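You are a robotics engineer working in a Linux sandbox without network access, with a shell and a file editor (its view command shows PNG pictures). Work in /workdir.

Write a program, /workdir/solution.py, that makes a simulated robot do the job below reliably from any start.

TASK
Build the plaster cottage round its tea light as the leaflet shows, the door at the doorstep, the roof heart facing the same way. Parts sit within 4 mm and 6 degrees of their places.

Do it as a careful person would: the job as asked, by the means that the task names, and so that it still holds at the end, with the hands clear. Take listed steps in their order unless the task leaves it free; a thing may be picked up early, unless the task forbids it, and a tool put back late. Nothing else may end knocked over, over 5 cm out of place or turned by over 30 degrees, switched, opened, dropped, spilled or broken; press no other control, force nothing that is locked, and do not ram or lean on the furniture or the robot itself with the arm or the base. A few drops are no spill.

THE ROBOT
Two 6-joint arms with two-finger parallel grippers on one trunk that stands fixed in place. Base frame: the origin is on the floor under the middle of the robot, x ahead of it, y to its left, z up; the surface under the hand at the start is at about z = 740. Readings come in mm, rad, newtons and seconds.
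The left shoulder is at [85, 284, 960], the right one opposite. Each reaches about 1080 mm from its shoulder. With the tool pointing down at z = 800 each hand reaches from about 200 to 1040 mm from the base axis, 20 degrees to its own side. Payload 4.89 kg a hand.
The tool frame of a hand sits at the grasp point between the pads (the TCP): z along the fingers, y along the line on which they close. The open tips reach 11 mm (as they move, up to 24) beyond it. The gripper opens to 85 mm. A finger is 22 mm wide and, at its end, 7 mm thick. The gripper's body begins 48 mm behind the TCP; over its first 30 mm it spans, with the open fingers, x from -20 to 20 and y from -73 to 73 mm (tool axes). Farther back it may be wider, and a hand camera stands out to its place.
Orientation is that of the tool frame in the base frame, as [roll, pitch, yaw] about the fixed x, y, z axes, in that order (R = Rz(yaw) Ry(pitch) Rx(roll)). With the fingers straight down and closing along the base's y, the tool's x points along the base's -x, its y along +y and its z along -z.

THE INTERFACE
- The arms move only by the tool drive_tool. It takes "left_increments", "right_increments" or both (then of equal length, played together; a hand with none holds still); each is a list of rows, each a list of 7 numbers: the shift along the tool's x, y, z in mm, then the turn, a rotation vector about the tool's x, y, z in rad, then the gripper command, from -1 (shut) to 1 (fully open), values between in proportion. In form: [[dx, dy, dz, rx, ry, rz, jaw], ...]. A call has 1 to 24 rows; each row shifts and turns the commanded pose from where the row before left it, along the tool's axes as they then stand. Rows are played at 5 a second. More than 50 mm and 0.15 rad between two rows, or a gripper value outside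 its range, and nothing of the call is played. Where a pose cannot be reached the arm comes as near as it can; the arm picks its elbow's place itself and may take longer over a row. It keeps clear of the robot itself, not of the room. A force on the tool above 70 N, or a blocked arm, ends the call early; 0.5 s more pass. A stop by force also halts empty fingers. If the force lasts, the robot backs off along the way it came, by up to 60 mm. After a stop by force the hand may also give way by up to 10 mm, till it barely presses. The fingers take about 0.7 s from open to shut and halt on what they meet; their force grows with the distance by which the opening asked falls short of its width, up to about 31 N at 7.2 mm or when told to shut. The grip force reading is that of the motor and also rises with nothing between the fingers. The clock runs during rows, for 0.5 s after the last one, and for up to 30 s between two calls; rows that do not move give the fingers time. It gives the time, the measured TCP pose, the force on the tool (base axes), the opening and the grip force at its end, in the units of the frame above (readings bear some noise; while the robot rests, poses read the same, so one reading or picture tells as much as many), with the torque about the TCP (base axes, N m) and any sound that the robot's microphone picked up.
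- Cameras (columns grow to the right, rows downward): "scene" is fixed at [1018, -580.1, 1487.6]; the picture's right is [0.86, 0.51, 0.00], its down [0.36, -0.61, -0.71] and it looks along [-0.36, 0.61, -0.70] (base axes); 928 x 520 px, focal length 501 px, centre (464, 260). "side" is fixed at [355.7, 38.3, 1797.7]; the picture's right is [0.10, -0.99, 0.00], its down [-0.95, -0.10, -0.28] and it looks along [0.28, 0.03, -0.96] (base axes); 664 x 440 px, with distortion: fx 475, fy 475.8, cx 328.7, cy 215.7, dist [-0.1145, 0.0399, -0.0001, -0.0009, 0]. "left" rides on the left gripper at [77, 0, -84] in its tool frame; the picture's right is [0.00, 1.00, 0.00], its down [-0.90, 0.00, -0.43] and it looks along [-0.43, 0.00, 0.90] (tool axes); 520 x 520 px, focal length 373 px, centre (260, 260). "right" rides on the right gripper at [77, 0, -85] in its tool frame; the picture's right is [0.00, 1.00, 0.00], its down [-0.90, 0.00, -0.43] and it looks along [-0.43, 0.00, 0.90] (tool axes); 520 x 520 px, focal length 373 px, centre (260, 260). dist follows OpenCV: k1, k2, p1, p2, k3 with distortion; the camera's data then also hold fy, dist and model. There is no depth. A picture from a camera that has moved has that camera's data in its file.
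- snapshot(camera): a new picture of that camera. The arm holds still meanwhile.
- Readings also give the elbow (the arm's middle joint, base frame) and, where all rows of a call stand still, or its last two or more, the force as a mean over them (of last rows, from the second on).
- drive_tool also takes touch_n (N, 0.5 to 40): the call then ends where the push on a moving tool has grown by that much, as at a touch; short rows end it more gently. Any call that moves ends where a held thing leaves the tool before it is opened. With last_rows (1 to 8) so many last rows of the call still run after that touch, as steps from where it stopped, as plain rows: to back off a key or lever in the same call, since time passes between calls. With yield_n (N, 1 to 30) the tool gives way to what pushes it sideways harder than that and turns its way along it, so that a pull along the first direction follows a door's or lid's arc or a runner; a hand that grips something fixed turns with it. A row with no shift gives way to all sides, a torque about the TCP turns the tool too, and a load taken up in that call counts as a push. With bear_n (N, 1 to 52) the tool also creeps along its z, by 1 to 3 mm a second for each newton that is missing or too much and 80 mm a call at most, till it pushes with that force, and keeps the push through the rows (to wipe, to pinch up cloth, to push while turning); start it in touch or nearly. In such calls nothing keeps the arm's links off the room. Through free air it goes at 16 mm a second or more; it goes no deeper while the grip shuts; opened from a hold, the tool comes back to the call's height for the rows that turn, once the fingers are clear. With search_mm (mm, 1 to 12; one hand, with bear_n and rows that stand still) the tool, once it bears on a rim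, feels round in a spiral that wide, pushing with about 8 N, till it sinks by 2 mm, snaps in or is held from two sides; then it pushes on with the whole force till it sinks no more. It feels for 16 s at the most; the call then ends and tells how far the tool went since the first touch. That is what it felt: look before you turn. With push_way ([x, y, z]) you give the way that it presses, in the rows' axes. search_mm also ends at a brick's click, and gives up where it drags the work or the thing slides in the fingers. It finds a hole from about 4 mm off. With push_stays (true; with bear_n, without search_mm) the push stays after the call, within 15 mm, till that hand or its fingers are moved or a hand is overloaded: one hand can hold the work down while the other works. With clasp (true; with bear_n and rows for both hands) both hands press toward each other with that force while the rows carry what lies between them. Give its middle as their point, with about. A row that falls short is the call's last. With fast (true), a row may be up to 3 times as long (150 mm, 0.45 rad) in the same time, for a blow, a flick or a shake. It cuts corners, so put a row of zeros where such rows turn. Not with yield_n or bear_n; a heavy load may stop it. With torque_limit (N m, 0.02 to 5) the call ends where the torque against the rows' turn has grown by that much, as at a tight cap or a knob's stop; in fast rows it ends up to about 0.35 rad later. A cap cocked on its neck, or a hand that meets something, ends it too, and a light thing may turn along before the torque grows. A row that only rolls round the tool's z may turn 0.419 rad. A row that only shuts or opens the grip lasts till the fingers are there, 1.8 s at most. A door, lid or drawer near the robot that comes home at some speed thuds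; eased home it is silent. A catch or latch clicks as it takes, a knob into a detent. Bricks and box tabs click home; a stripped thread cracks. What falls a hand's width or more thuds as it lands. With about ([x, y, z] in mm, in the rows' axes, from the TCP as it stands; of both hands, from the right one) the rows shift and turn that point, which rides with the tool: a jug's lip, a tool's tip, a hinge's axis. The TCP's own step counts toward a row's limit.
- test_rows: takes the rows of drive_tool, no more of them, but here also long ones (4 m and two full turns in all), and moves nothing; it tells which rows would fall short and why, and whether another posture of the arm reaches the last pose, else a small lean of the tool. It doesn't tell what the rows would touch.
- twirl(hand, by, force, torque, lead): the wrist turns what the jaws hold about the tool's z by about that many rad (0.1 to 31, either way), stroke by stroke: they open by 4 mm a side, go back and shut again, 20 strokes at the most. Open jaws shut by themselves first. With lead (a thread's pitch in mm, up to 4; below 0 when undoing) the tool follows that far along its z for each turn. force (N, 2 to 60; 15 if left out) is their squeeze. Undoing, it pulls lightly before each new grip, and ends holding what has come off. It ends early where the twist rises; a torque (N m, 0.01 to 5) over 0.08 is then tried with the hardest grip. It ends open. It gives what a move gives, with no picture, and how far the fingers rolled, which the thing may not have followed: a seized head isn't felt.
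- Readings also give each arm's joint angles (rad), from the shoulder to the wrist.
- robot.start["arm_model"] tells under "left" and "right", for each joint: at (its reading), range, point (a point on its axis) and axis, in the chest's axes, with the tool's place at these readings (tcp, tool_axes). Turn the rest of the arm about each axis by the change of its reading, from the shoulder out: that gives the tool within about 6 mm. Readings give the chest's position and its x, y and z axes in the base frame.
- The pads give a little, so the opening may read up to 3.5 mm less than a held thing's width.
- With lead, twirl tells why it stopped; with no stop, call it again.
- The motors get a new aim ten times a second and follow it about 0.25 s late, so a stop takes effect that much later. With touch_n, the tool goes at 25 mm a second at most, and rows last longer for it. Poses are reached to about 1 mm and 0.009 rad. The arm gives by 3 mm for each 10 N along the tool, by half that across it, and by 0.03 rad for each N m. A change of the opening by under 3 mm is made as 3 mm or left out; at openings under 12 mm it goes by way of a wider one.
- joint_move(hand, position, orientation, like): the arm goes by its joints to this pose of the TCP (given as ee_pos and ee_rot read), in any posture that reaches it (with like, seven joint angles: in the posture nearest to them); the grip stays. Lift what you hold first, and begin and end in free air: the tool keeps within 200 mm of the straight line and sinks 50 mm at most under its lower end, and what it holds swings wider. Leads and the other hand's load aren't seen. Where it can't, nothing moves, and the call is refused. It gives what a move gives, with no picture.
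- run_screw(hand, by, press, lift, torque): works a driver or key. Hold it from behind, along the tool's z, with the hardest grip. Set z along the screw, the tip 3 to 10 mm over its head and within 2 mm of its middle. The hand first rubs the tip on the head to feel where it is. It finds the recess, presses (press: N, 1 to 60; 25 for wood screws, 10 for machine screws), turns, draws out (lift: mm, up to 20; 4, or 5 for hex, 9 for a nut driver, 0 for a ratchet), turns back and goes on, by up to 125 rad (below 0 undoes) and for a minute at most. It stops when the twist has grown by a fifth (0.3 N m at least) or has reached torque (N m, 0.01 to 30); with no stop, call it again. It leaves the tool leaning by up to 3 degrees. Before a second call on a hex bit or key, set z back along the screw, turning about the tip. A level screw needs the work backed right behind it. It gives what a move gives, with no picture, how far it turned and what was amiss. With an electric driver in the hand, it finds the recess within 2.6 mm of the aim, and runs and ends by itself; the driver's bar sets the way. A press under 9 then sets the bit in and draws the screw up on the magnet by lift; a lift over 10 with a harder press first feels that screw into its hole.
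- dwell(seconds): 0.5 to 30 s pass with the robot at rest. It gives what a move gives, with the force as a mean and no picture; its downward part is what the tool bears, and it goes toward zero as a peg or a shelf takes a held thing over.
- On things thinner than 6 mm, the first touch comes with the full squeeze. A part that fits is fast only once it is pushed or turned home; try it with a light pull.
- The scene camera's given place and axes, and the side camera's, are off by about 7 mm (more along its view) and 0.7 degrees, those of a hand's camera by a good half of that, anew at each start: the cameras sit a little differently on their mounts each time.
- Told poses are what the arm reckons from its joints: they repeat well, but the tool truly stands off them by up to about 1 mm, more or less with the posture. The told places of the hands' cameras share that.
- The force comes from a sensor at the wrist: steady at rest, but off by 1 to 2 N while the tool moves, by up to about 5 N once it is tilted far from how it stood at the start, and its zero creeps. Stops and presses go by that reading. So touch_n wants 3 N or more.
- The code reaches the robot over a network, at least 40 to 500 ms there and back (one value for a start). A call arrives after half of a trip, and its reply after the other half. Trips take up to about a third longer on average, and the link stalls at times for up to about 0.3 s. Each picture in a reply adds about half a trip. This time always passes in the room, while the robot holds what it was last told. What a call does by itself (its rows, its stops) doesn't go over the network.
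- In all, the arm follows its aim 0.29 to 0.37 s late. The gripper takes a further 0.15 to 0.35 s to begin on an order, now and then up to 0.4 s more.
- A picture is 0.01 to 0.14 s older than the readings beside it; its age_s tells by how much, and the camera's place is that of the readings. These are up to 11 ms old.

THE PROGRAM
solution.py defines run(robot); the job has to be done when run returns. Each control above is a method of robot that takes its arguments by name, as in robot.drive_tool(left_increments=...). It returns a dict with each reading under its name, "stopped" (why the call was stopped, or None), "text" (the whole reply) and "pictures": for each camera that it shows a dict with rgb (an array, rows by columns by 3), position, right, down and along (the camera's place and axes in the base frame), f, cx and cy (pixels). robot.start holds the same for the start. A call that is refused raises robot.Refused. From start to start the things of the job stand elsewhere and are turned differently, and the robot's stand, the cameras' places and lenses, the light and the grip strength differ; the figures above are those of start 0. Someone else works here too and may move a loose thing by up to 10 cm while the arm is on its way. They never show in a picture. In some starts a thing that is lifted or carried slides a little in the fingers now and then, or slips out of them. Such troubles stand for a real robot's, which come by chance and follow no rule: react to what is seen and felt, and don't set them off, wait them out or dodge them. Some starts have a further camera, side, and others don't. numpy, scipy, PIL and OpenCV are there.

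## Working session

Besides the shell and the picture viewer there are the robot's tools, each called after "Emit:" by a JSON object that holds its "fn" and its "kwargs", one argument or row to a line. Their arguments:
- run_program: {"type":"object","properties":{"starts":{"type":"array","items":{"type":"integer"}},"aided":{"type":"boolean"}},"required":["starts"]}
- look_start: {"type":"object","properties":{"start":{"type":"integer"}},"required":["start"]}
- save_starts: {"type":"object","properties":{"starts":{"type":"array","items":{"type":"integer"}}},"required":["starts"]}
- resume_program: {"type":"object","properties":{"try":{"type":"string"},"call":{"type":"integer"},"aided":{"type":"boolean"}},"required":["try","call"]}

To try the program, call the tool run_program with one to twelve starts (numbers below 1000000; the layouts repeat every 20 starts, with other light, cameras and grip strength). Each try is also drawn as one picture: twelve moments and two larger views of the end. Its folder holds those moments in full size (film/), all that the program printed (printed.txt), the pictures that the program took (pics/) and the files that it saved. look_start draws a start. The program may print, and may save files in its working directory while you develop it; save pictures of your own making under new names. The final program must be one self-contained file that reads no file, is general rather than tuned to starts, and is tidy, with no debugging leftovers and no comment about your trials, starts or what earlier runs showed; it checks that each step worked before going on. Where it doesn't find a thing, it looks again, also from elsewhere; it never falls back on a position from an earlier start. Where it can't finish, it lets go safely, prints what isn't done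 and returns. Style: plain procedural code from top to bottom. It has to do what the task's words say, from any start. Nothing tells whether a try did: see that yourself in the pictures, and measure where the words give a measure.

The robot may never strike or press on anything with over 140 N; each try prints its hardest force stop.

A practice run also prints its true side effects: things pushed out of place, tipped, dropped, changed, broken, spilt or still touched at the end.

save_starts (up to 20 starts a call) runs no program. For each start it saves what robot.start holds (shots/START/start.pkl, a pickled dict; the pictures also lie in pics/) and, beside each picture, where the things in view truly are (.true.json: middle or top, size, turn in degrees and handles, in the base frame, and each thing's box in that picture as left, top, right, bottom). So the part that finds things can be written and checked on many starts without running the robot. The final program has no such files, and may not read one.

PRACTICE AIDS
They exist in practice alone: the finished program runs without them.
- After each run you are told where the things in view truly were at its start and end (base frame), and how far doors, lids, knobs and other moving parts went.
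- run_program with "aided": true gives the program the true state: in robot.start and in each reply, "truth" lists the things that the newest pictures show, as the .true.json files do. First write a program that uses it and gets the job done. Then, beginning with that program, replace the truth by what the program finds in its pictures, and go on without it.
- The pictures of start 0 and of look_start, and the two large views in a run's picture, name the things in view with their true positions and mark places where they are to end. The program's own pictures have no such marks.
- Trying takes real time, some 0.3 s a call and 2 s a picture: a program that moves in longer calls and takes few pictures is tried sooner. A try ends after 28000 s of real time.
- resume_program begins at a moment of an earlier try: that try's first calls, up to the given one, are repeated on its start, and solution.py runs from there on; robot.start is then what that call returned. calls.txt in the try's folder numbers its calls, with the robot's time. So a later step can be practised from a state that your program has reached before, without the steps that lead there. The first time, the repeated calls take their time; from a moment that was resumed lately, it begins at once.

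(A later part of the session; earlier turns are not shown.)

```bash
cd /workdir && ls && ls src dev runs && wc -l src/*.py && cat dev/build.sh && cat src/1_geometry.py
```

```text
dev
pics
runs
shots
solution.py
src
start0
dev:
ba.py
build.sh
cal3.pkl
cams.py
e1.py
e2.py
e3.py
e4.py
e5.py
lib0.py
m.png
m2.png
m3.png
mont.py
mv.py
mvc.py
r1.py
r2.py
r5.py
r6.py
r7.py
rect.py
scenes0.png
scenes12.png
scenes16.png
scenes4.png
scenes8.png
sol.py
summ.py
t1.py
t2.py
t3.py
tl.py

runs:
002_start7
003_start7
004_start7
005_start7
006_start0
006_start1
006_start2
006_start3
006_start4
006_start5
006_start6
006_start7
006_start8
006_start9

src:
1_geometry.py
2_vision.py
3_arm.py
  237 src/1_geometry.py
  125 src/2_vision.py
  204 src/3_arm.py
  566 total
#!/bin/sh
cd /workdir; cat src/[0-9]*.py > ${1:-dev/sol.py}
"""Builds the plaster cottage round its tea light.

Every thing on the table is known by its shape. The hand cameras find the things by fitting
the edges of those shapes to their pictures. Each part is looked at before it is gripped,
measured again in the fingers above its place, eased home by feel and checked afterwards.
Lengths are in mm, angles in degrees, poses are 4 x 4 matrices.
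"""
import functools
import itertools

import cv2
import numpy as np
from scipy import ndimage
from scipy.optimize import least_squares
from scipy.spatial import ConvexHull
from scipy.spatial.transform import Rotation

HANDS = ("left", "right")
TABLE = 740.0


# ---------------------------------------------------------------- poses

def shift(x=0.0, y=0.0, z=0.0):
    pose = np.eye(4)
    pose[:3, 3] = x, y, z
    return pose


def turn(axis, degrees):
    i, j = {"x": (1, 2), "y": (2, 0), "z": (0, 1)}[axis]
    c, s = np.cos(np.radians(degrees)), np.sin(np.radians(degrees))
    pose = np.eye(4)
    pose[i, i], pose[i, j], pose[j, i], pose[j, j] = c, -s, s, c
    return pose


def twist(six):
    """The pose of a shift and a rotation vector."""
    pose = shift(*six[:3])
    pose[:3, :3] = Rotation.from_rotvec(six[3:6], degrees=True).as_matrix()
    return pose


def untwist(pose):
    return np.r_[pose[:3, 3], Rotation.from_matrix(pose[:3, :3]).as_rotvec(degrees=True)]


def inverse(pose):
    result = np.eye(4)
    result[:3, :3] = pose[:3, :3].T
    result[:3, 3] = -pose[:3, 3] @ pose[:3, :3]
    return result


def apply(pose, points):
    return np.asarray(points, float) @ pose[:3, :3].T + pose[:3, 3]


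def apart(a, b):
    """The distance and the angle between two poses."""
    cosine = (np.sum(a[:3, :3] * b[:3, :3]) - 1) / 2
    return np.linalg.norm(a[:3, 3] - b[:3, 3]), np.degrees(np.arccos(np.clip(cosine, -1, 1)))


def unit(vectors):
    return vectors / (np.linalg.norm(vectors, axis=-1, keepdims=True) + 1e-12)


DOWN = turn("y", 180)


# ---------------------------------------------------------------- shapes

def box(x0, x1, y0, y1, z0, z1):
    return np.array(list(itertools.product((x0, x1), (y0, y1), (z0, z1))), float)


def ring(radius, z=0.0, x=0.0, y=0.0, count=24):
    angles = np.arange(count) * 2 * np.pi / count
    return np.c_[x + radius * np.cos(angles), y + radius * np.sin(angles), np.full(count, z)]


def lathe(*profile, count=24):
    return np.vstack([ring(radius, z, count=count) for radius, z in profile])


def upright(outline, half):
    """An outline in the x-z plane, extruded to both sides."""
    return np.array([(x, y, z) for x, z in outline for y in (-half, half)], float)


def mirrored(outline):
    return [(-x, z) for x, z in outline[::-1]]


def rounded(half_x, half_y, radius, z0, z1, steps=4):
    arc = np.linspace(0, np.pi / 2, steps + 1)
    corner = np.c_[half_x - radius * (1 - np.cos(arc)), half_y - radius * (1 - np.sin(arc))]
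    return np.array([(sx * x, sy * y, z) for x, y in corner for sx in (-1, 1) for sy in (-1, 1) for z in (z0, z1)])


def openings(outline, half):
    """The rims of an opening through a wall, on both of its faces."""
    return [(np.array([(x, side * half, z) for x, z in outline], float), (0, side, 0)) for side in (-1, 1)]


def make_shape(solids, rims=(), spacing=2.5):
    """A union of convex solids, with points along its edges and along the rims of its openings."""
    planes, edges = [], []
    for number, corners in enumerate(solids):
        hull = ConvexHull(corners)
        faces, face_of = np.unique(hull.equations.round(5), axis=0, return_inverse=True)
        face_of = face_of.ravel()
        planes.append(faces)
        for i, k in itertools.product(range(len(face_of)), range(3)):
            j = hull.neighbors[i, k]
            if j > i and face_of[i] != face_of[j]:
                a, b = corners[np.delete(hull.simplices[i], k)]
                edges.append((a, b, faces[face_of[i], :3], faces[face_of[j], :3], number))
    for loop, normal in rims:
        edges += [(a, b, normal, normal, -1) for a, b in zip(loop, np.roll(loop, 1, 0))]
    rows = []
    for a, b, first, second, number in edges:
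        count = max(1, int(round(np.linalg.norm(b - a) / spacing)))
        rows += [np.r_[a + (b - a) * (k + 0.5) / count, unit(b - a), first, second, number] for k in range(count)]
    rows = np.array(rows)
    corners = np.vstack(solids)
    low, high = corners.min(0), corners.max(0)
    shape = {"planes": np.vstack(planes), "starts": np.cumsum([0] + [len(p) for p in planes[:-1]]),
             "corners": corners, "middle": (low + high) / 2, "radius": np.linalg.norm(high - low) / 2}
    buried = solid_gaps(shape, rows[:, :3]) < 0.05
    buried &= (rows[:, 12:] != np.arange(len(solids))) & (rows[:, 12:] >= 0)
    rows = rows[~buried.any(1)]
    shape.update(points=rows[:, :3], tangents=rows[:, 3:6], first=rows[:, 6:9], second=rows[:, 9:12],
                 sharp=(rows[:, 12] < 0) | (np.sum(rows[:, 6:9] * rows[:, 9:12], 1) < 0.75))
    return shape


def solid_gaps(shape, points):
    """How far each point lies outside each solid of the shape (negative inside)."""
    heights = points @ shape["planes"][:, :3].T + shape["planes"][:, 3]
    return np.maximum.reduceat(heights, shape["starts"], axis=1)


def hides(shape, eye, points, grow):
    """For each point, whether the shape, grown by a margin, stands between it and the eye."""
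    a = shape["planes"][:, :3] @ eye + shape["planes"][:, 3] - grow
    b = points @ shape["planes"][:, :3].T + shape["planes"][:, 3] - grow
    crossing = a / (a - b + 1e-12)
    enter = np.where(a > 0, np.where(b > 0, 2.0, crossing), 0.0)
    leave = np.where((a <= 0) & (b > 0), crossing, 1.0)
    return (np.maximum.reduceat(enter, shape["starts"], axis=1)
            < np.minimum.reduceat(leave, shape["starts"], axis=1)).any(1)


def gap(shape, pose, others, limit=25.0):
    """The smallest distance, up to a limit, from a shape to a list of (shape, pose)."""
    middle = apply(pose, shape["middle"])
    for other, other_pose in others:
        if np.linalg.norm(apply(other_pose, other["middle"]) - middle) > shape["radius"] + other["radius"] + limit:
            continue
        relative = inverse(other_pose) @ pose
        for points, target in ((apply(relative, shape["points"]), other),
                               (apply(inverse(relative), other["points"]), shape)):
            near = np.all((points > target["corners"].min(0) - limit) & (points < target["corners"].max(0) + limit), 1)
            if near.any():
                limit = min(limit, solid_gaps(target, points[near]).min())
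    return limit


def gable(rims):
    core = [(45, 0), (45, 65.6), (7, 92.1)]
    lug = [(45, 50), (52.2, 55.3), (58.8, 64.6), (52, 69), (48.1, 63.4)]
    wing = [(45, 50), (48.1, 63.4), (45, 65.6)]
    solids = [upright(part, 5) for part in (core + mirrored(core), lug, mirrored(lug), wing, mirrored(wing))]
    return make_shape(solids + [box(-7, 7, -5, 5, 92.1, RIDGE), DOWEL], rims)


def base_shape():
    plate = rounded(72, 78, 20, 0, 20, 5)
    front = np.vstack([plate[plate[:, 1] < 0], box(-72, 72, -58, -50.8, 0, 20)])
    solids = [front, front * (1, -1, 1), box(45.8, 72, -50.8, 50.8, 0, 20), box(-72, -45.8, -50.8, 50.8, 0, 20),
              box(-45.8, 45.8, -50.8, 50.8, 0, FLOOR), box(-34.2, 34.2, -39.2, 39.2, FLOOR, 20),
              box(-18.8, 18.8, -72, -54, 20, 24.6)]
    return make_shape(solids, [(ring(20, 20, count=36), (0, 0, 1))], 3.5)


FLOOR, RIDGE = 12.0, 99.1
DOWEL = lathe((3, RIDGE), (3, 122.5), (2, 124.5), count=12)
ARCH = [(12 * np.cos(a), 39 + 12 * np.sin(a)) for a in np.linspace(0, np.pi, 9)]
HALF_WINDOW = [(0, 28), (8, 33), (16, 42), (20, 51), (18, 58), (13, 61.5), (7, 61), (0, 56)]
HALF_HEART = [(0, 17.3), (7.2, 21.6), (14.3, 29.9), (17.4, 36.4), (17.9, 40.8), (16.4, 44.9), (13.6, 47.4),
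              (10.3, 47.9), (6.2, 46.4), (0, 42.9)]
PANES = [[(x, z), (x + 12, z), (x + 12, z + 12), (x, z + 12)] for x in (-14.5, 2.5) for z in (22.5, 39.5)]
SHAPES = {
    "base": base_shape(),
    "light": make_shape([lathe((19, 0), (19, 19.6), count=32),
                         lathe((3.1, 19.6), (4.6, 26), (3.1, 32), (0.5, 37.8), count=10)]),
    "door wall": gable(openings([(-12, 12), (12, 12)] + ARCH, 5) + openings(ring(7, count=12)[:, :2] + (0, 71), 5)),
    "heart wall": gable(openings(HALF_WINDOW + mirrored(HALF_WINDOW)[1:-1], 5)),
    "side wall": make_shape([box(-39, 39, -5, 5, 0, 64)], [rim for pane in PANES for rim in openings(pane, 5)]),
    "slab": make_shape([box(-14, 14, -38.5, 38.5, 0, 5), box(-23.85, 23.85, -61.8, 61.8, 5, 11.5),
                        upright([(-16.6, 11.5), (7.1, 28.3), (18.7, 11.5)], 10.9)]),
    "beam": make_shape([rounded(14, 62.1, 5, 0, 13, 3)],
                       [(ring(4.2, z, 0, y, 12), (0, 0, z - 1)) for y in (-45, 45) for z in (0, 13)]),
    "heart": make_shape([lathe((11.5, 0), (11.5, 2.8), (8.2, 14), (5.2, 19)),
                         upright(HALF_HEART, 5.9), upright(mirrored(HALF_HEART), 5.9)], spacing=2),
    "chimney": make_shape([lathe((11, 0), (9.7, 27)), lathe((12, 27), (12, 32.1))], [(ring(7, 32.1), (0, 0, 1))], 2),
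    "dowel": make_shape([DOWEL], spacing=1),
    "rack": make_shape([box(-130, 130, -55, 55, 0, 8)] + [box(-130, 130, y, y + 6, 8, 18) for y in (-47, -29, 23, 41)],
                       spacing=6),
    "leaflet": make_shape([upright([(-96.5, 0), (-96.5, 3.5), (47, 265), (96.5, 0)], 210.5)], spacing=6),
    "table": make_shape([box(0, 2000, -2000, 2000, -100, 0)], spacing=4000),
}


def fingertip(width):
    """How far the fingertips reach beyond the TCP at an opening."""
    return np.sqrt(57.15 ** 2 - (width / 2 - 5) ** 2) - 32.4


@functools.lru_cache(maxsize=None)
def gripper(width, camera=True):
    """The hand in its tool frame, with or without its camera."""
    half, tip = width / 2, fingertip(width)
    finger = [box(-11, 11, half, half + 7, tip - 37.5, tip), box(-7.5, 7.5, half + 7, half + 13, tip - 37.5, tip - 6),
              np.vstack([box(-18, 18, half, half + 14, tip - 42, tip - 37.5), box(-20, 20, 6, 21, -86, -70)]),
              np.vstack([box(-14, 14, half + 12, half + 31, tip - 52, tip - 42),
                         box(-14, 14, 40, 64 + width * 0.11, -78, -55)])]
    body = [np.vstack([box(-15, 15, -22, 22, -60, -48), box(-15, 15, -43, 43, -100, -78)]),
            lathe((38, -100), (40, -240), count=12), box(-56, -30, -18, 18, -122, -82)]
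    if camera:
        body.append(np.vstack([box(36, 38, -8, 8, -126, -114), box(66, 101, -15, 15, -116, -82)]))
    return make_shape(finger + [part * (1, -1, 1) for part in finger] + body, spacing=6)
```

```bash
cd /workdir && cat src/2_vision.py && cat src/3_arm.py && cat dev/e5.py && cat dev/tl.py
```

```text
# ---------------------------------------------------------------- fitting shapes to pictures

MOUNT = {hand: np.eye(4) for hand in HANDS}


def camera_pose(view):
    return view["camera"] @ MOUNT[view["hand"]]


def project(view, points):
    """Pixels of points that are given in the camera's frame."""
    return points[..., :2] / np.maximum(points[..., 2:], 1.0) * view["f"] + view["centre"]


def visible_edges(shape, seat, view, others):
    """Indices and weights of the edge points that the view shows of a shape standing at seat."""
    camera = camera_pose(view)
    eye = apply(inverse(seat), camera[:3, 3])
    towards = eye - shape["points"]
    first, second = np.sum(shape["first"] * towards, 1) > 0, np.sum(shape["second"] * towards, 1) > 0
    points = apply(inverse(camera) @ seat, shape["points"])
    pixels = project(view, points)
    inside = (points[:, 2] > 30) & np.all((pixels > 4) & (pixels < np.array(view["image"].shape[1::-1]) - 5), 1)
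    index = np.nonzero(inside & ((first != second) | (shape["sharp"] & first)))[0]
    blockers = [(shape, seat, -0.15), (gripper(round(view["width"]), False), view["tool"], 1.0)]
    blockers += [(other, pose, 0.6) for other, pose in others]
    for other, pose, grow in blockers:
        if len(index):
            local = apply(inverse(pose) @ seat, shape["points"][index])
            index = index[~hides(other, apply(inverse(pose), camera[:3, 3]), local, grow)]
    return index, np.where(first != second, 1.0, 0.5)[index]


def edge_peaks(view, pixels, normals, span):
    """The strongest picture edges across each pixel: their offsets along the normal and their strengths."""
    offsets = np.arange(-span - 1, span + 1.1, 0.5)
    profile = 0
    for sideways in (-1.2, 0, 1.2):
        line = (pixels + sideways * normals[:, ::-1] * (1, -1))[:, None] + offsets[:, None] * normals[:, None]
        profile = profile + cv2.remap(view["image"], line.astype(np.float32), None, cv2.INTER_LINEAR,
                                      borderMode=cv2.BORDER_REPLICATE)
    slope = np.linalg.norm(ndimage.gaussian_filter1d(profile / 3, 1.2, axis=1, order=1), axis=2) * 2 / np.sqrt(3)
    before, here, after = slope[:, :-2], slope[:, 1:-1], slope[:, 2:]
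    strength = np.where((here > before) & (here >= after) & (here > 2), here / (here + 8), 0)
    where = offsets[1:-1] + np.clip(0.25 * (after - before) / (2 * here - before - after + 1e-6), -0.25, 0.25)
    best = np.argsort(-strength, axis=1)[:, :3 + span // 4]
    return np.take_along_axis(where, best, 1), np.take_along_axis(strength, best, 1)


def edge_motion(shape, index, view, seat, frame):
    """Pixels and normals of edge points, and how they move with the part's and the camera's twelve freedoms."""
    to_camera = inverse(camera_pose(view))
    points = apply(to_camera @ seat, shape["points"][index])
    tangents = shape["tangents"][index] @ (to_camera @ seat)[:3, :3].T
    slant = points[:, :2] / points[:, 2:]
    normals = unit((tangents[:, :2] - slant * tangents[:, 2:])[:, ::-1] * (1, -1))
    pull = np.c_[normals, -np.sum(normals * slant, 1)] * view["f"] / points[:, 2:]
    axes, pivot = (to_camera @ frame)[:3, :3], (to_camera @ frame)[:3, 3]
    motion = np.c_[pull @ axes, np.radians(np.cross(points - pivot, pull)) @ axes,
                   -pull, -np.radians(np.cross(points, pull))]
    return project(view, points), normals, motion


def settle(motion, where, strength, weights, step, prior, widths):
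    """Pulls the edge points onto the picture edges near them; gives the step and each point's agreement."""
    for width in widths:
        share = strength * np.exp(-0.5 * ((where - (motion @ step)[:, None]) / width) ** 2)
        total = share.sum(1) + 1e-9
        pull = 0.4 * weights * total / (total + 0.15)
        step = np.linalg.solve(motion.T @ (motion * pull[:, None]) + np.eye(len(step)),
                               motion.T @ (pull * (share * where).sum(1) / total) - prior)
    return step, np.max(strength * np.exp(-0.5 * (where - (motion @ step)[:, None]) ** 2), axis=1)


def search(motion, where, strength, weights, span):
    """Tries steps at random over the allowed range; gives the one that puts most points on edges."""
    some = np.linspace(0, len(motion) - 1, min(len(motion), 350)).astype(int)
    motion, where, strength, weights = motion[some], where[some], strength[some], weights[some]
    width = max(1.2, span / 12)
    offsets = np.arange(-span - 1, span + 2)
    table = np.max(strength[:, None] * np.exp(-0.5 * ((offsets[:, None] - where[:, None]) / width) ** 2), axis=2)
    steps = np.random.default_rng(0).uniform(-2, 2, (2500, motion.shape[1]))
    steps[:500] *= np.linspace(0, 0.5, 500)[:, None]
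    columns = np.clip(np.rint(steps @ motion.T).astype(int) + span + 1, 0, len(offsets) - 1)
    scores = table[np.arange(len(motion)), columns] @ weights
    tried = [settle(motion, where, strength, weights, step, 0, (width, width, 1.2, 0.8))
             for step in steps[np.argsort(-scores)[:8]]]
    return max(tried, key=lambda t: t[1] @ weights - 0.25 * t[0] @ t[0])[0]


def fit(shape, pose, sigma, views, others=(), frame=None, holder=None, wide=True):
    """Fits a shape to the edges in the views.

    sigma tells how far the pose may be off along and about the axes of frame (level axes at the
    shape's middle by default); six more values free the camera's mount. With a holder, pose and
    frame are in that hand's tool frame. Gives the pose and the share of its edges that were seen.
    """
    sigma = np.r_[sigma, np.zeros(12 - len(sigma))]
    free = sigma > 0
    frame = shift(*apply(pose, shape["middle"])) if frame is None else frame
    local, mounts = inverse(frame) @ pose, dict(MOUNT)
    change, support = np.zeros(12), 0.0
    for passage in range(3 if wide else 2):
        seen = []
        for view in views:
            moved = (view["tools"][holder] if holder else np.eye(4)) @ frame @ twist(change)
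            index, weights = visible_edges(shape, moved @ local, view, others)
            if len(index):
                seen.append((view, weights, *edge_motion(shape, index, view, moved @ local, moved)))
        if sum(len(s[1]) for s in seen) < 12:
            return pose, 0.0
        weights = np.concatenate([s[1] for s in seen])
        motion = np.vstack([s[4] for s in seen])[:, free] * sigma[free]
        searching = wide and passage == 0
        span = int(np.clip(2.5 * np.percentile(np.linalg.norm(motion, axis=1), 90), 4, 48)) if searching else 4
        where, strength = map(np.vstack, zip(*[edge_peaks(s[0], s[2], s[3], span) for s in seen]))
        step = search(motion, where, strength, weights, span) if searching else np.zeros(free.sum())
        step, agreement = settle(motion, where, strength, weights, step, change[free] / sigma[free],
                                 (1.5, 1.2, 1.0, 0.7, 0.7))
        change[free] += step * sigma[free]
        support = np.clip(agreement / 0.3 - 0.5, 0, 1) @ weights / weights.sum()
        MOUNT[views[0]["hand"]] = mounts[views[0]["hand"]] @ twist(change[6:])
    return frame @ twist(change) @ local, support


# ---------------------------------------------------------------- the arms

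STATE = {"robot": None, "reading": None, "clutter": None}
AIM, JAW, PIVOT, LENS, HELD = {}, {}, {}, {}, {}
THINGS = []
PARKED = {"left": shift(360, 400, 1100) @ DOWN, "right": shift(360, -400, 1100) @ DOWN}
CELL, GRID_CORNER, GRID_SIZE = 3.0, np.array([300.0, -660.0]), (300, 460)
LAYERS = np.r_[np.arange(3, 64, 6), 80, 100, 130, 160, 200, 240, 280]


def other_hand(hand):
    return HANDS[1 - HANDS.index(hand)]


def reading(hand, name):
    return np.array(STATE["reading"][f"{hand}_{name}"], float)


def tool_pose(hand):
    pose = shift(*reading(hand, "ee_pos"))
    pose[:3, :3] = Rotation.from_euler("xyz", reading(hand, "ee_rot")).as_matrix()
    return pose


def told_camera(picture):
    pose = shift(*picture["position"])
    pose[:3, :3] = Rotation.from_matrix(np.c_[picture["right"], picture["down"], picture["along"]]).as_matrix()
    return pose


def take_view(hand):
    picture = STATE["robot"].snapshot(camera=hand)["pictures"][hand]
    camera = told_camera(picture)
    return {"hand": hand, "image": np.asarray(picture["rgb"], np.float32), "camera": camera, "f": picture["f"],
            "centre": np.array([picture["cx"], picture["cy"]]) - 0.5, "tool": camera @ inverse(LENS[hand]),
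            "width": float(np.clip(reading(hand, "gripper_width"), 0, 85))}


def posture(hand, pose):
    """How far the arm is stretched at a tool pose, its heading, its wrist's roll and points on its links."""
    side, pointing = (1 if hand == "left" else -1), pose[:3, 2]
    wrist = pose[:3, 3] - 242 * pointing
    x, y, _ = wrist - PIVOT[hand]
    heading = np.arctan2(y, x) + side * np.arcsin(134 / max(np.hypot(x, y), 150))
    across = np.array([-np.sin(heading), np.cos(heading), 0])
    link = unit(np.cross(pointing, across))
    roll = np.arctan2(np.cross(link, pose[:3, 0]) @ pointing, -link @ pose[:3, 0])
    end = wrist - 100 * link + side * 134 * across - PIVOT[hand]
    stretch = np.linalg.norm(end)
    along = min(425, (stretch ** 2 + 425 ** 2 - 392 ** 2) / (2 * stretch))
    elbow = (along * end + np.sqrt(425 ** 2 - along ** 2) * np.cross(end, across)) / stretch
    joints = np.vstack([wrist - 20 * pointing, wrist - 100 * link, wrist - 100 * link + side * 60 * across,
                        PIVOT[hand] + np.linspace(end, elbow, 6)])
    return stretch, np.degrees(heading), np.degrees(roll), joints


def strain(hand, pose):
    """Zero for an easy pose, growing towards the arm's limits, infinite beyond them."""
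    stretch, _, roll, _ = posture(hand, pose)
    if not 230 < stretch < 810 or abs(roll) > 163 or pose[2, 2] > -0.3:
        return np.inf
    return max(0, stretch - 750) / 20 + max(0, abs(roll) - 125) / 20


def solids(*left_out):
    """Shape and pose of each known thing that is not in a hand."""
    left_out += tuple(hold["thing"] for hold in HELD.values())
    return [(SHAPES[thing["kind"]], thing["pose"]) for thing in THINGS if not any(thing is t for t in left_out)]


def clutter_gap(points):
    """The level distance from points to whatever else stands on or around the table."""
    if STATE["clutter"] is None:
        return np.inf
    i, j = np.clip(np.rint((points[:, :2] - GRID_CORNER) / CELL).astype(int), 0, np.array(GRID_SIZE) - 1).T
    layer = np.clip(np.searchsorted(LAYERS, points[:, 2] - TABLE - 15), 0, len(LAYERS) - 1)
    return STATE["clutter"][layer, i, j].min()


def room(hand, pose, width, others, load=None, limit=25.0):
    """The clearance, up to a limit, of the arm, the hand and its load (shape, pose in the hand)."""
    others = others + [(SHAPES["table"], shift(z=TABLE))]
    joints = posture(hand, pose)[3]
    limit = min([limit, clutter_gap(joints) - 50]
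                + [solid_gaps(shape, apply(inverse(seat), joints)).min() - 55 for shape, seat in others])
    others = others + [(gripper(85), PARKED[other_hand(hand)])]
    for shape, seat in [(gripper(round(width)), np.eye(4))] + ([load] if load else []):
        limit = gap(shape, pose @ seat, others, min(limit, clutter_gap(apply(pose @ seat, shape["points"]))))
    return limit


def between(hand, start, goal, step):
    """Poses from start to goal, at most a step apart, that keep the wrist within its range."""
    ends = []
    for pose in (start, goal):
        _, heading, roll, _ = posture(hand, pose)
        *_, z, w = Rotation.from_matrix((pose @ DOWN)[:3, :3]).as_quat()
        yaw = heading + roll + (np.degrees(2 * np.arctan2(z, w)) - heading - roll + 180) % 360 - 180
        ends.append(np.r_[pose[:3, 3], yaw, untwist(turn("z", -yaw) @ pose @ DOWN)[3:5]])
    change = ends[1] - ends[0]
    count = np.ceil(max(np.linalg.norm(change[:3]) / step, np.linalg.norm(change[3:]) / min(8.0, step / 3), 1))
    return [shift(*v[:3]) @ turn("z", v[3]) @ twist([0, 0, 0, v[4], v[5], 0]) @ DOWN
            for v in np.linspace(*ends, int(count) + 1)[1:]]


def drive(hand, poses, **options):
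    """Plays the poses as rows; tells whether all of them were played."""
    rows = []
    for before, after in zip([AIM[hand]] + poses, poses):
        row = untwist(inverse(before) @ after)
        rows.append([float(v) for v in (*row[:3], *np.radians(row[3:]), JAW[hand] / 42.5 - 1)])
    for first in range(0, len(rows), 24):
        STATE["reading"] = STATE["robot"].drive_tool(**{hand + "_increments": rows[first:first + 24]}, **options)
        if STATE["reading"]["stopped"]:
            AIM[hand] = tool_pose(hand)
            return False
    AIM[hand] = poses[-1]
    return True


def set_jaw(hand, width):
    JAW[hand] = float(np.clip(width, 0, 85))
    drive(hand, [AIM[hand]] * 3)


def move(hand, goal, step, **options):
    """A straight move that ends at rest."""
    return drive(hand, between(hand, AIM[hand], goal, step) + [goal], **options)


def load_of(hand):
    return (SHAPES[HELD[hand]["thing"]["kind"]], HELD[hand]["pose"]) if hand in HELD else None


def lifted_way(hand, corners, clearance, margin):
    """The way along the corners, raised just as far as it must be to stay clear; None if that fails."""
    way = corners[:1] + [pose for a, b in zip(corners, corners[1:]) for pose in between(hand, a, b, 22)]
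    lifts = []
    for pose in way:
        lifts.append(next((lift for lift in range(0, 320, 15) if clearance(shift(z=lift) @ pose) >= margin), None))
        if lifts[-1] is None:
            return None
    lifts = ndimage.maximum_filter1d(lifts, 3)
    lifts = np.max(lifts - 18 * np.abs(np.subtract.outer(range(len(way)), range(len(way)))), axis=1)
    way = [shift(z=lift) @ pose for lift, pose in zip(lifts, way)]
    if any(strain(hand, pose) == np.inf for pose in way[1:]) or any(
            clearance(pose) < margin - 4 for pose, lift in zip(way, lifts) if lift):
        return None
    return between(hand, corners[0], way[0], 20) + way + between(hand, way[-1], corners[-1], 15)


def route(hand, start, goal):
    """A clear way between two poses in free air, or None."""
    others, load = solids(), load_of(hand)
    width = HELD[hand]["grasp"]["width"] if load else JAW[hand]
    clearance = functools.partial(room, hand, width=width, others=others, load=load)
    margin = max(2, min(22, clearance(start), clearance(goal)) - 1)
    halfway = between(hand, start, goal, 10)
    halfway = halfway[len(halfway) // 2]
    ways = ([], [shift(x=-120) @ halfway], [shift(x=-120, z=20) @ start], [shift(x=-120, z=20) @ goal],
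            [shift(x=-200, z=60) @ start, shift(x=-200, z=60) @ goal])
    for via in ways:
        way = lifted_way(hand, [start] + via + [goal], clearance, margin)
        if way:
            return way
    return None


def travel(hand, goal):
    """Takes the hand to a pose in free air, with the other hand out of the way; tells whether it arrived."""
    idle = other_hand(hand)
    for mover, target in ((idle, PARKED[idle]), (hand, goal)):
        if max(apart(AIM[mover], target)) < 0.1:
            continue
        way = route(mover, AIM[mover], target)
        if way is None or not drive(mover, way + [target]):
            return False
        if max(apart(tool_pose(mover), target)) > 2.5:
            AIM[mover] = tool_pose(mover)
            if max(apart(AIM[mover], target)) > 15 or not move(mover, target, 10):
                return False
    return True


def wake(robot):
    STATE.update(robot=robot, reading=robot.start, clutter=None)
    THINGS.clear()
    HELD.clear()
    for hand in HANDS:
        AIM[hand], JAW[hand], MOUNT[hand] = tool_pose(hand), 85.0, np.eye(4)
        PIVOT[hand] = np.add(robot.start["chest position"], robot.start["arm_model"][hand]["point"][0])
        LENS[hand] = inverse(AIM[hand]) @ told_camera(robot.start["pictures"][hand])


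SURVEY = {"right": [(470, -300, 20, 0), (620, -250, 140, 0), (760, -320, 0, 10), (760, -60, 0, 10),
                    (740, -40, -100, 0), (500, -40, -70, 0)],
          "left": [(470, 120, 30, 0), (740, 120, -30, 10), (700, 180, 100, 0), (760, 360, -10, 10),
                   (640, 300, -140, 0), (450, 330, -10, 0)]}


def survey_pose(x, y, yaw, pitch):
    return shift(x, y, TABLE + 360) @ turn("z", yaw) @ turn("y", -pitch) @ DOWN


import pickle
def run(robot):
    wake(robot)
    views=[]; truth=[]
    for hand in HANDS: move(hand, shift(z=TABLE+360-AIM[hand][2,3])@AIM[hand], 40)
    for hand in ("right","left"):
        for p in SURVEY[hand]:
            ok=travel(hand,survey_pose(*p)); print(hand,p,ok,apart(tool_pose(hand),AIM[hand]),STATE['reading']['time'],STATE['reading']['stopped'])
            v=take_view(hand); v['image']=v['image'].astype(np.uint8); views.append(v)
    pickle.dump(views,open('views.pkl','wb'))
import sys,pickle,numpy as np,cv2,time
sys.path.insert(0,'/workdir/dev')
import sol
from sol import *
np.set_printoptions(precision=2,suppress=True,linewidth=200)
def P(pos,rot):
    T=shift(*pos); T[:3,:3]=Rotation.from_euler('xyz',rot).as_matrix(); return T
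def mkview(v):
    p=v['pic']; h=v['hand']; R=np.array([p['right'],p['down'],p['along']]).T
    C=shift(*p['position']); C[:3,:3]=Rotation.from_matrix(R).as_matrix()
    if 'r' in v: tools={k:P(v['r'][k+'_ee_pos'],v['r'][k+'_ee_rot']) for k in HANDS}; w=v['r'][h+'_gripper_width']
    else: tools={h:P(v['pos'],v['rot'])}; w=v['width']
    return dict(hand=h,camera=C,f=p['f'],centre=np.array([p['cx']-.5,p['cy']-.5]),image=p['rgb'].astype(np.float32),tool=tools[h],tools=tools,width=w,tag=v['tag'])
def load(f): return [mkview(v) for v in pickle.load(open(f,'rb'))]
def usecal():
    C=pickle.load(open('/workdir/dev/cal3.pkl','rb'))
    for h in HANDS: MOUNT[h]=twist(np.r_[C[h][:3],np.degrees(C[h][3:6])])
def show(view,items,others=(),size=640,half=None,allpts=False):
    """items: list of (shape,pose)"""
    pts=[]
    for sh,T in items:
        idx,w=visible_edges(sh,T,view,[o for o in others if o[1] is not T])
        pts.append((project(view,apply(inverse(camera_pose(view))@T,sh['points'][idx])),w))
    if half==0 or not len(pts) or not len(pts[0][0]): c=np.array([260,260.]); half=260
    else:
        lo,hi=pts[0][0].min(0),pts[0][0].max(0); c=(lo+hi)/2; half=half or (hi-lo).max()/2+12
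    s=size/2/half
    im=cv2.warpAffine(view['image'].astype(np.uint8),np.array([[s,0,size/2-c[0]*s],[0,s,size/2-c[1]*s]]),(size,size),flags=cv2.INTER_CUBIC)
    for p,w in pts:
        for q,k in zip((p-c)*s+size/2,w): cv2.circle(im,tuple(np.rint(q*8).astype(int)),10,(255,0,0) if k==1 else (0,0,255),-1,cv2.LINE_AA,3)
    return im
def text(im,t): cv2.putText(im,t,(4,16),0,0.5,(255,255,0),1); return im
def save(ims,cols,f='/workdir/dev/m.png'):
    h=max(i.shape[0] for i in ims); w=max(i.shape[1] for i in ims)
    W=np.zeros((h*((len(ims)+cols-1)//cols),w*cols,3),np.uint8)
    for k,i in enumerate(ims): W[k//cols*h:k//cols*h+i.shape[0],k%cols*w:k%cols*w+i.shape[1]]=i
    cv2.imwrite(f,W[...,::-1])
def at(x,y,yaw,z=740): return shift(x,y,z)@turn('z',yaw)
```

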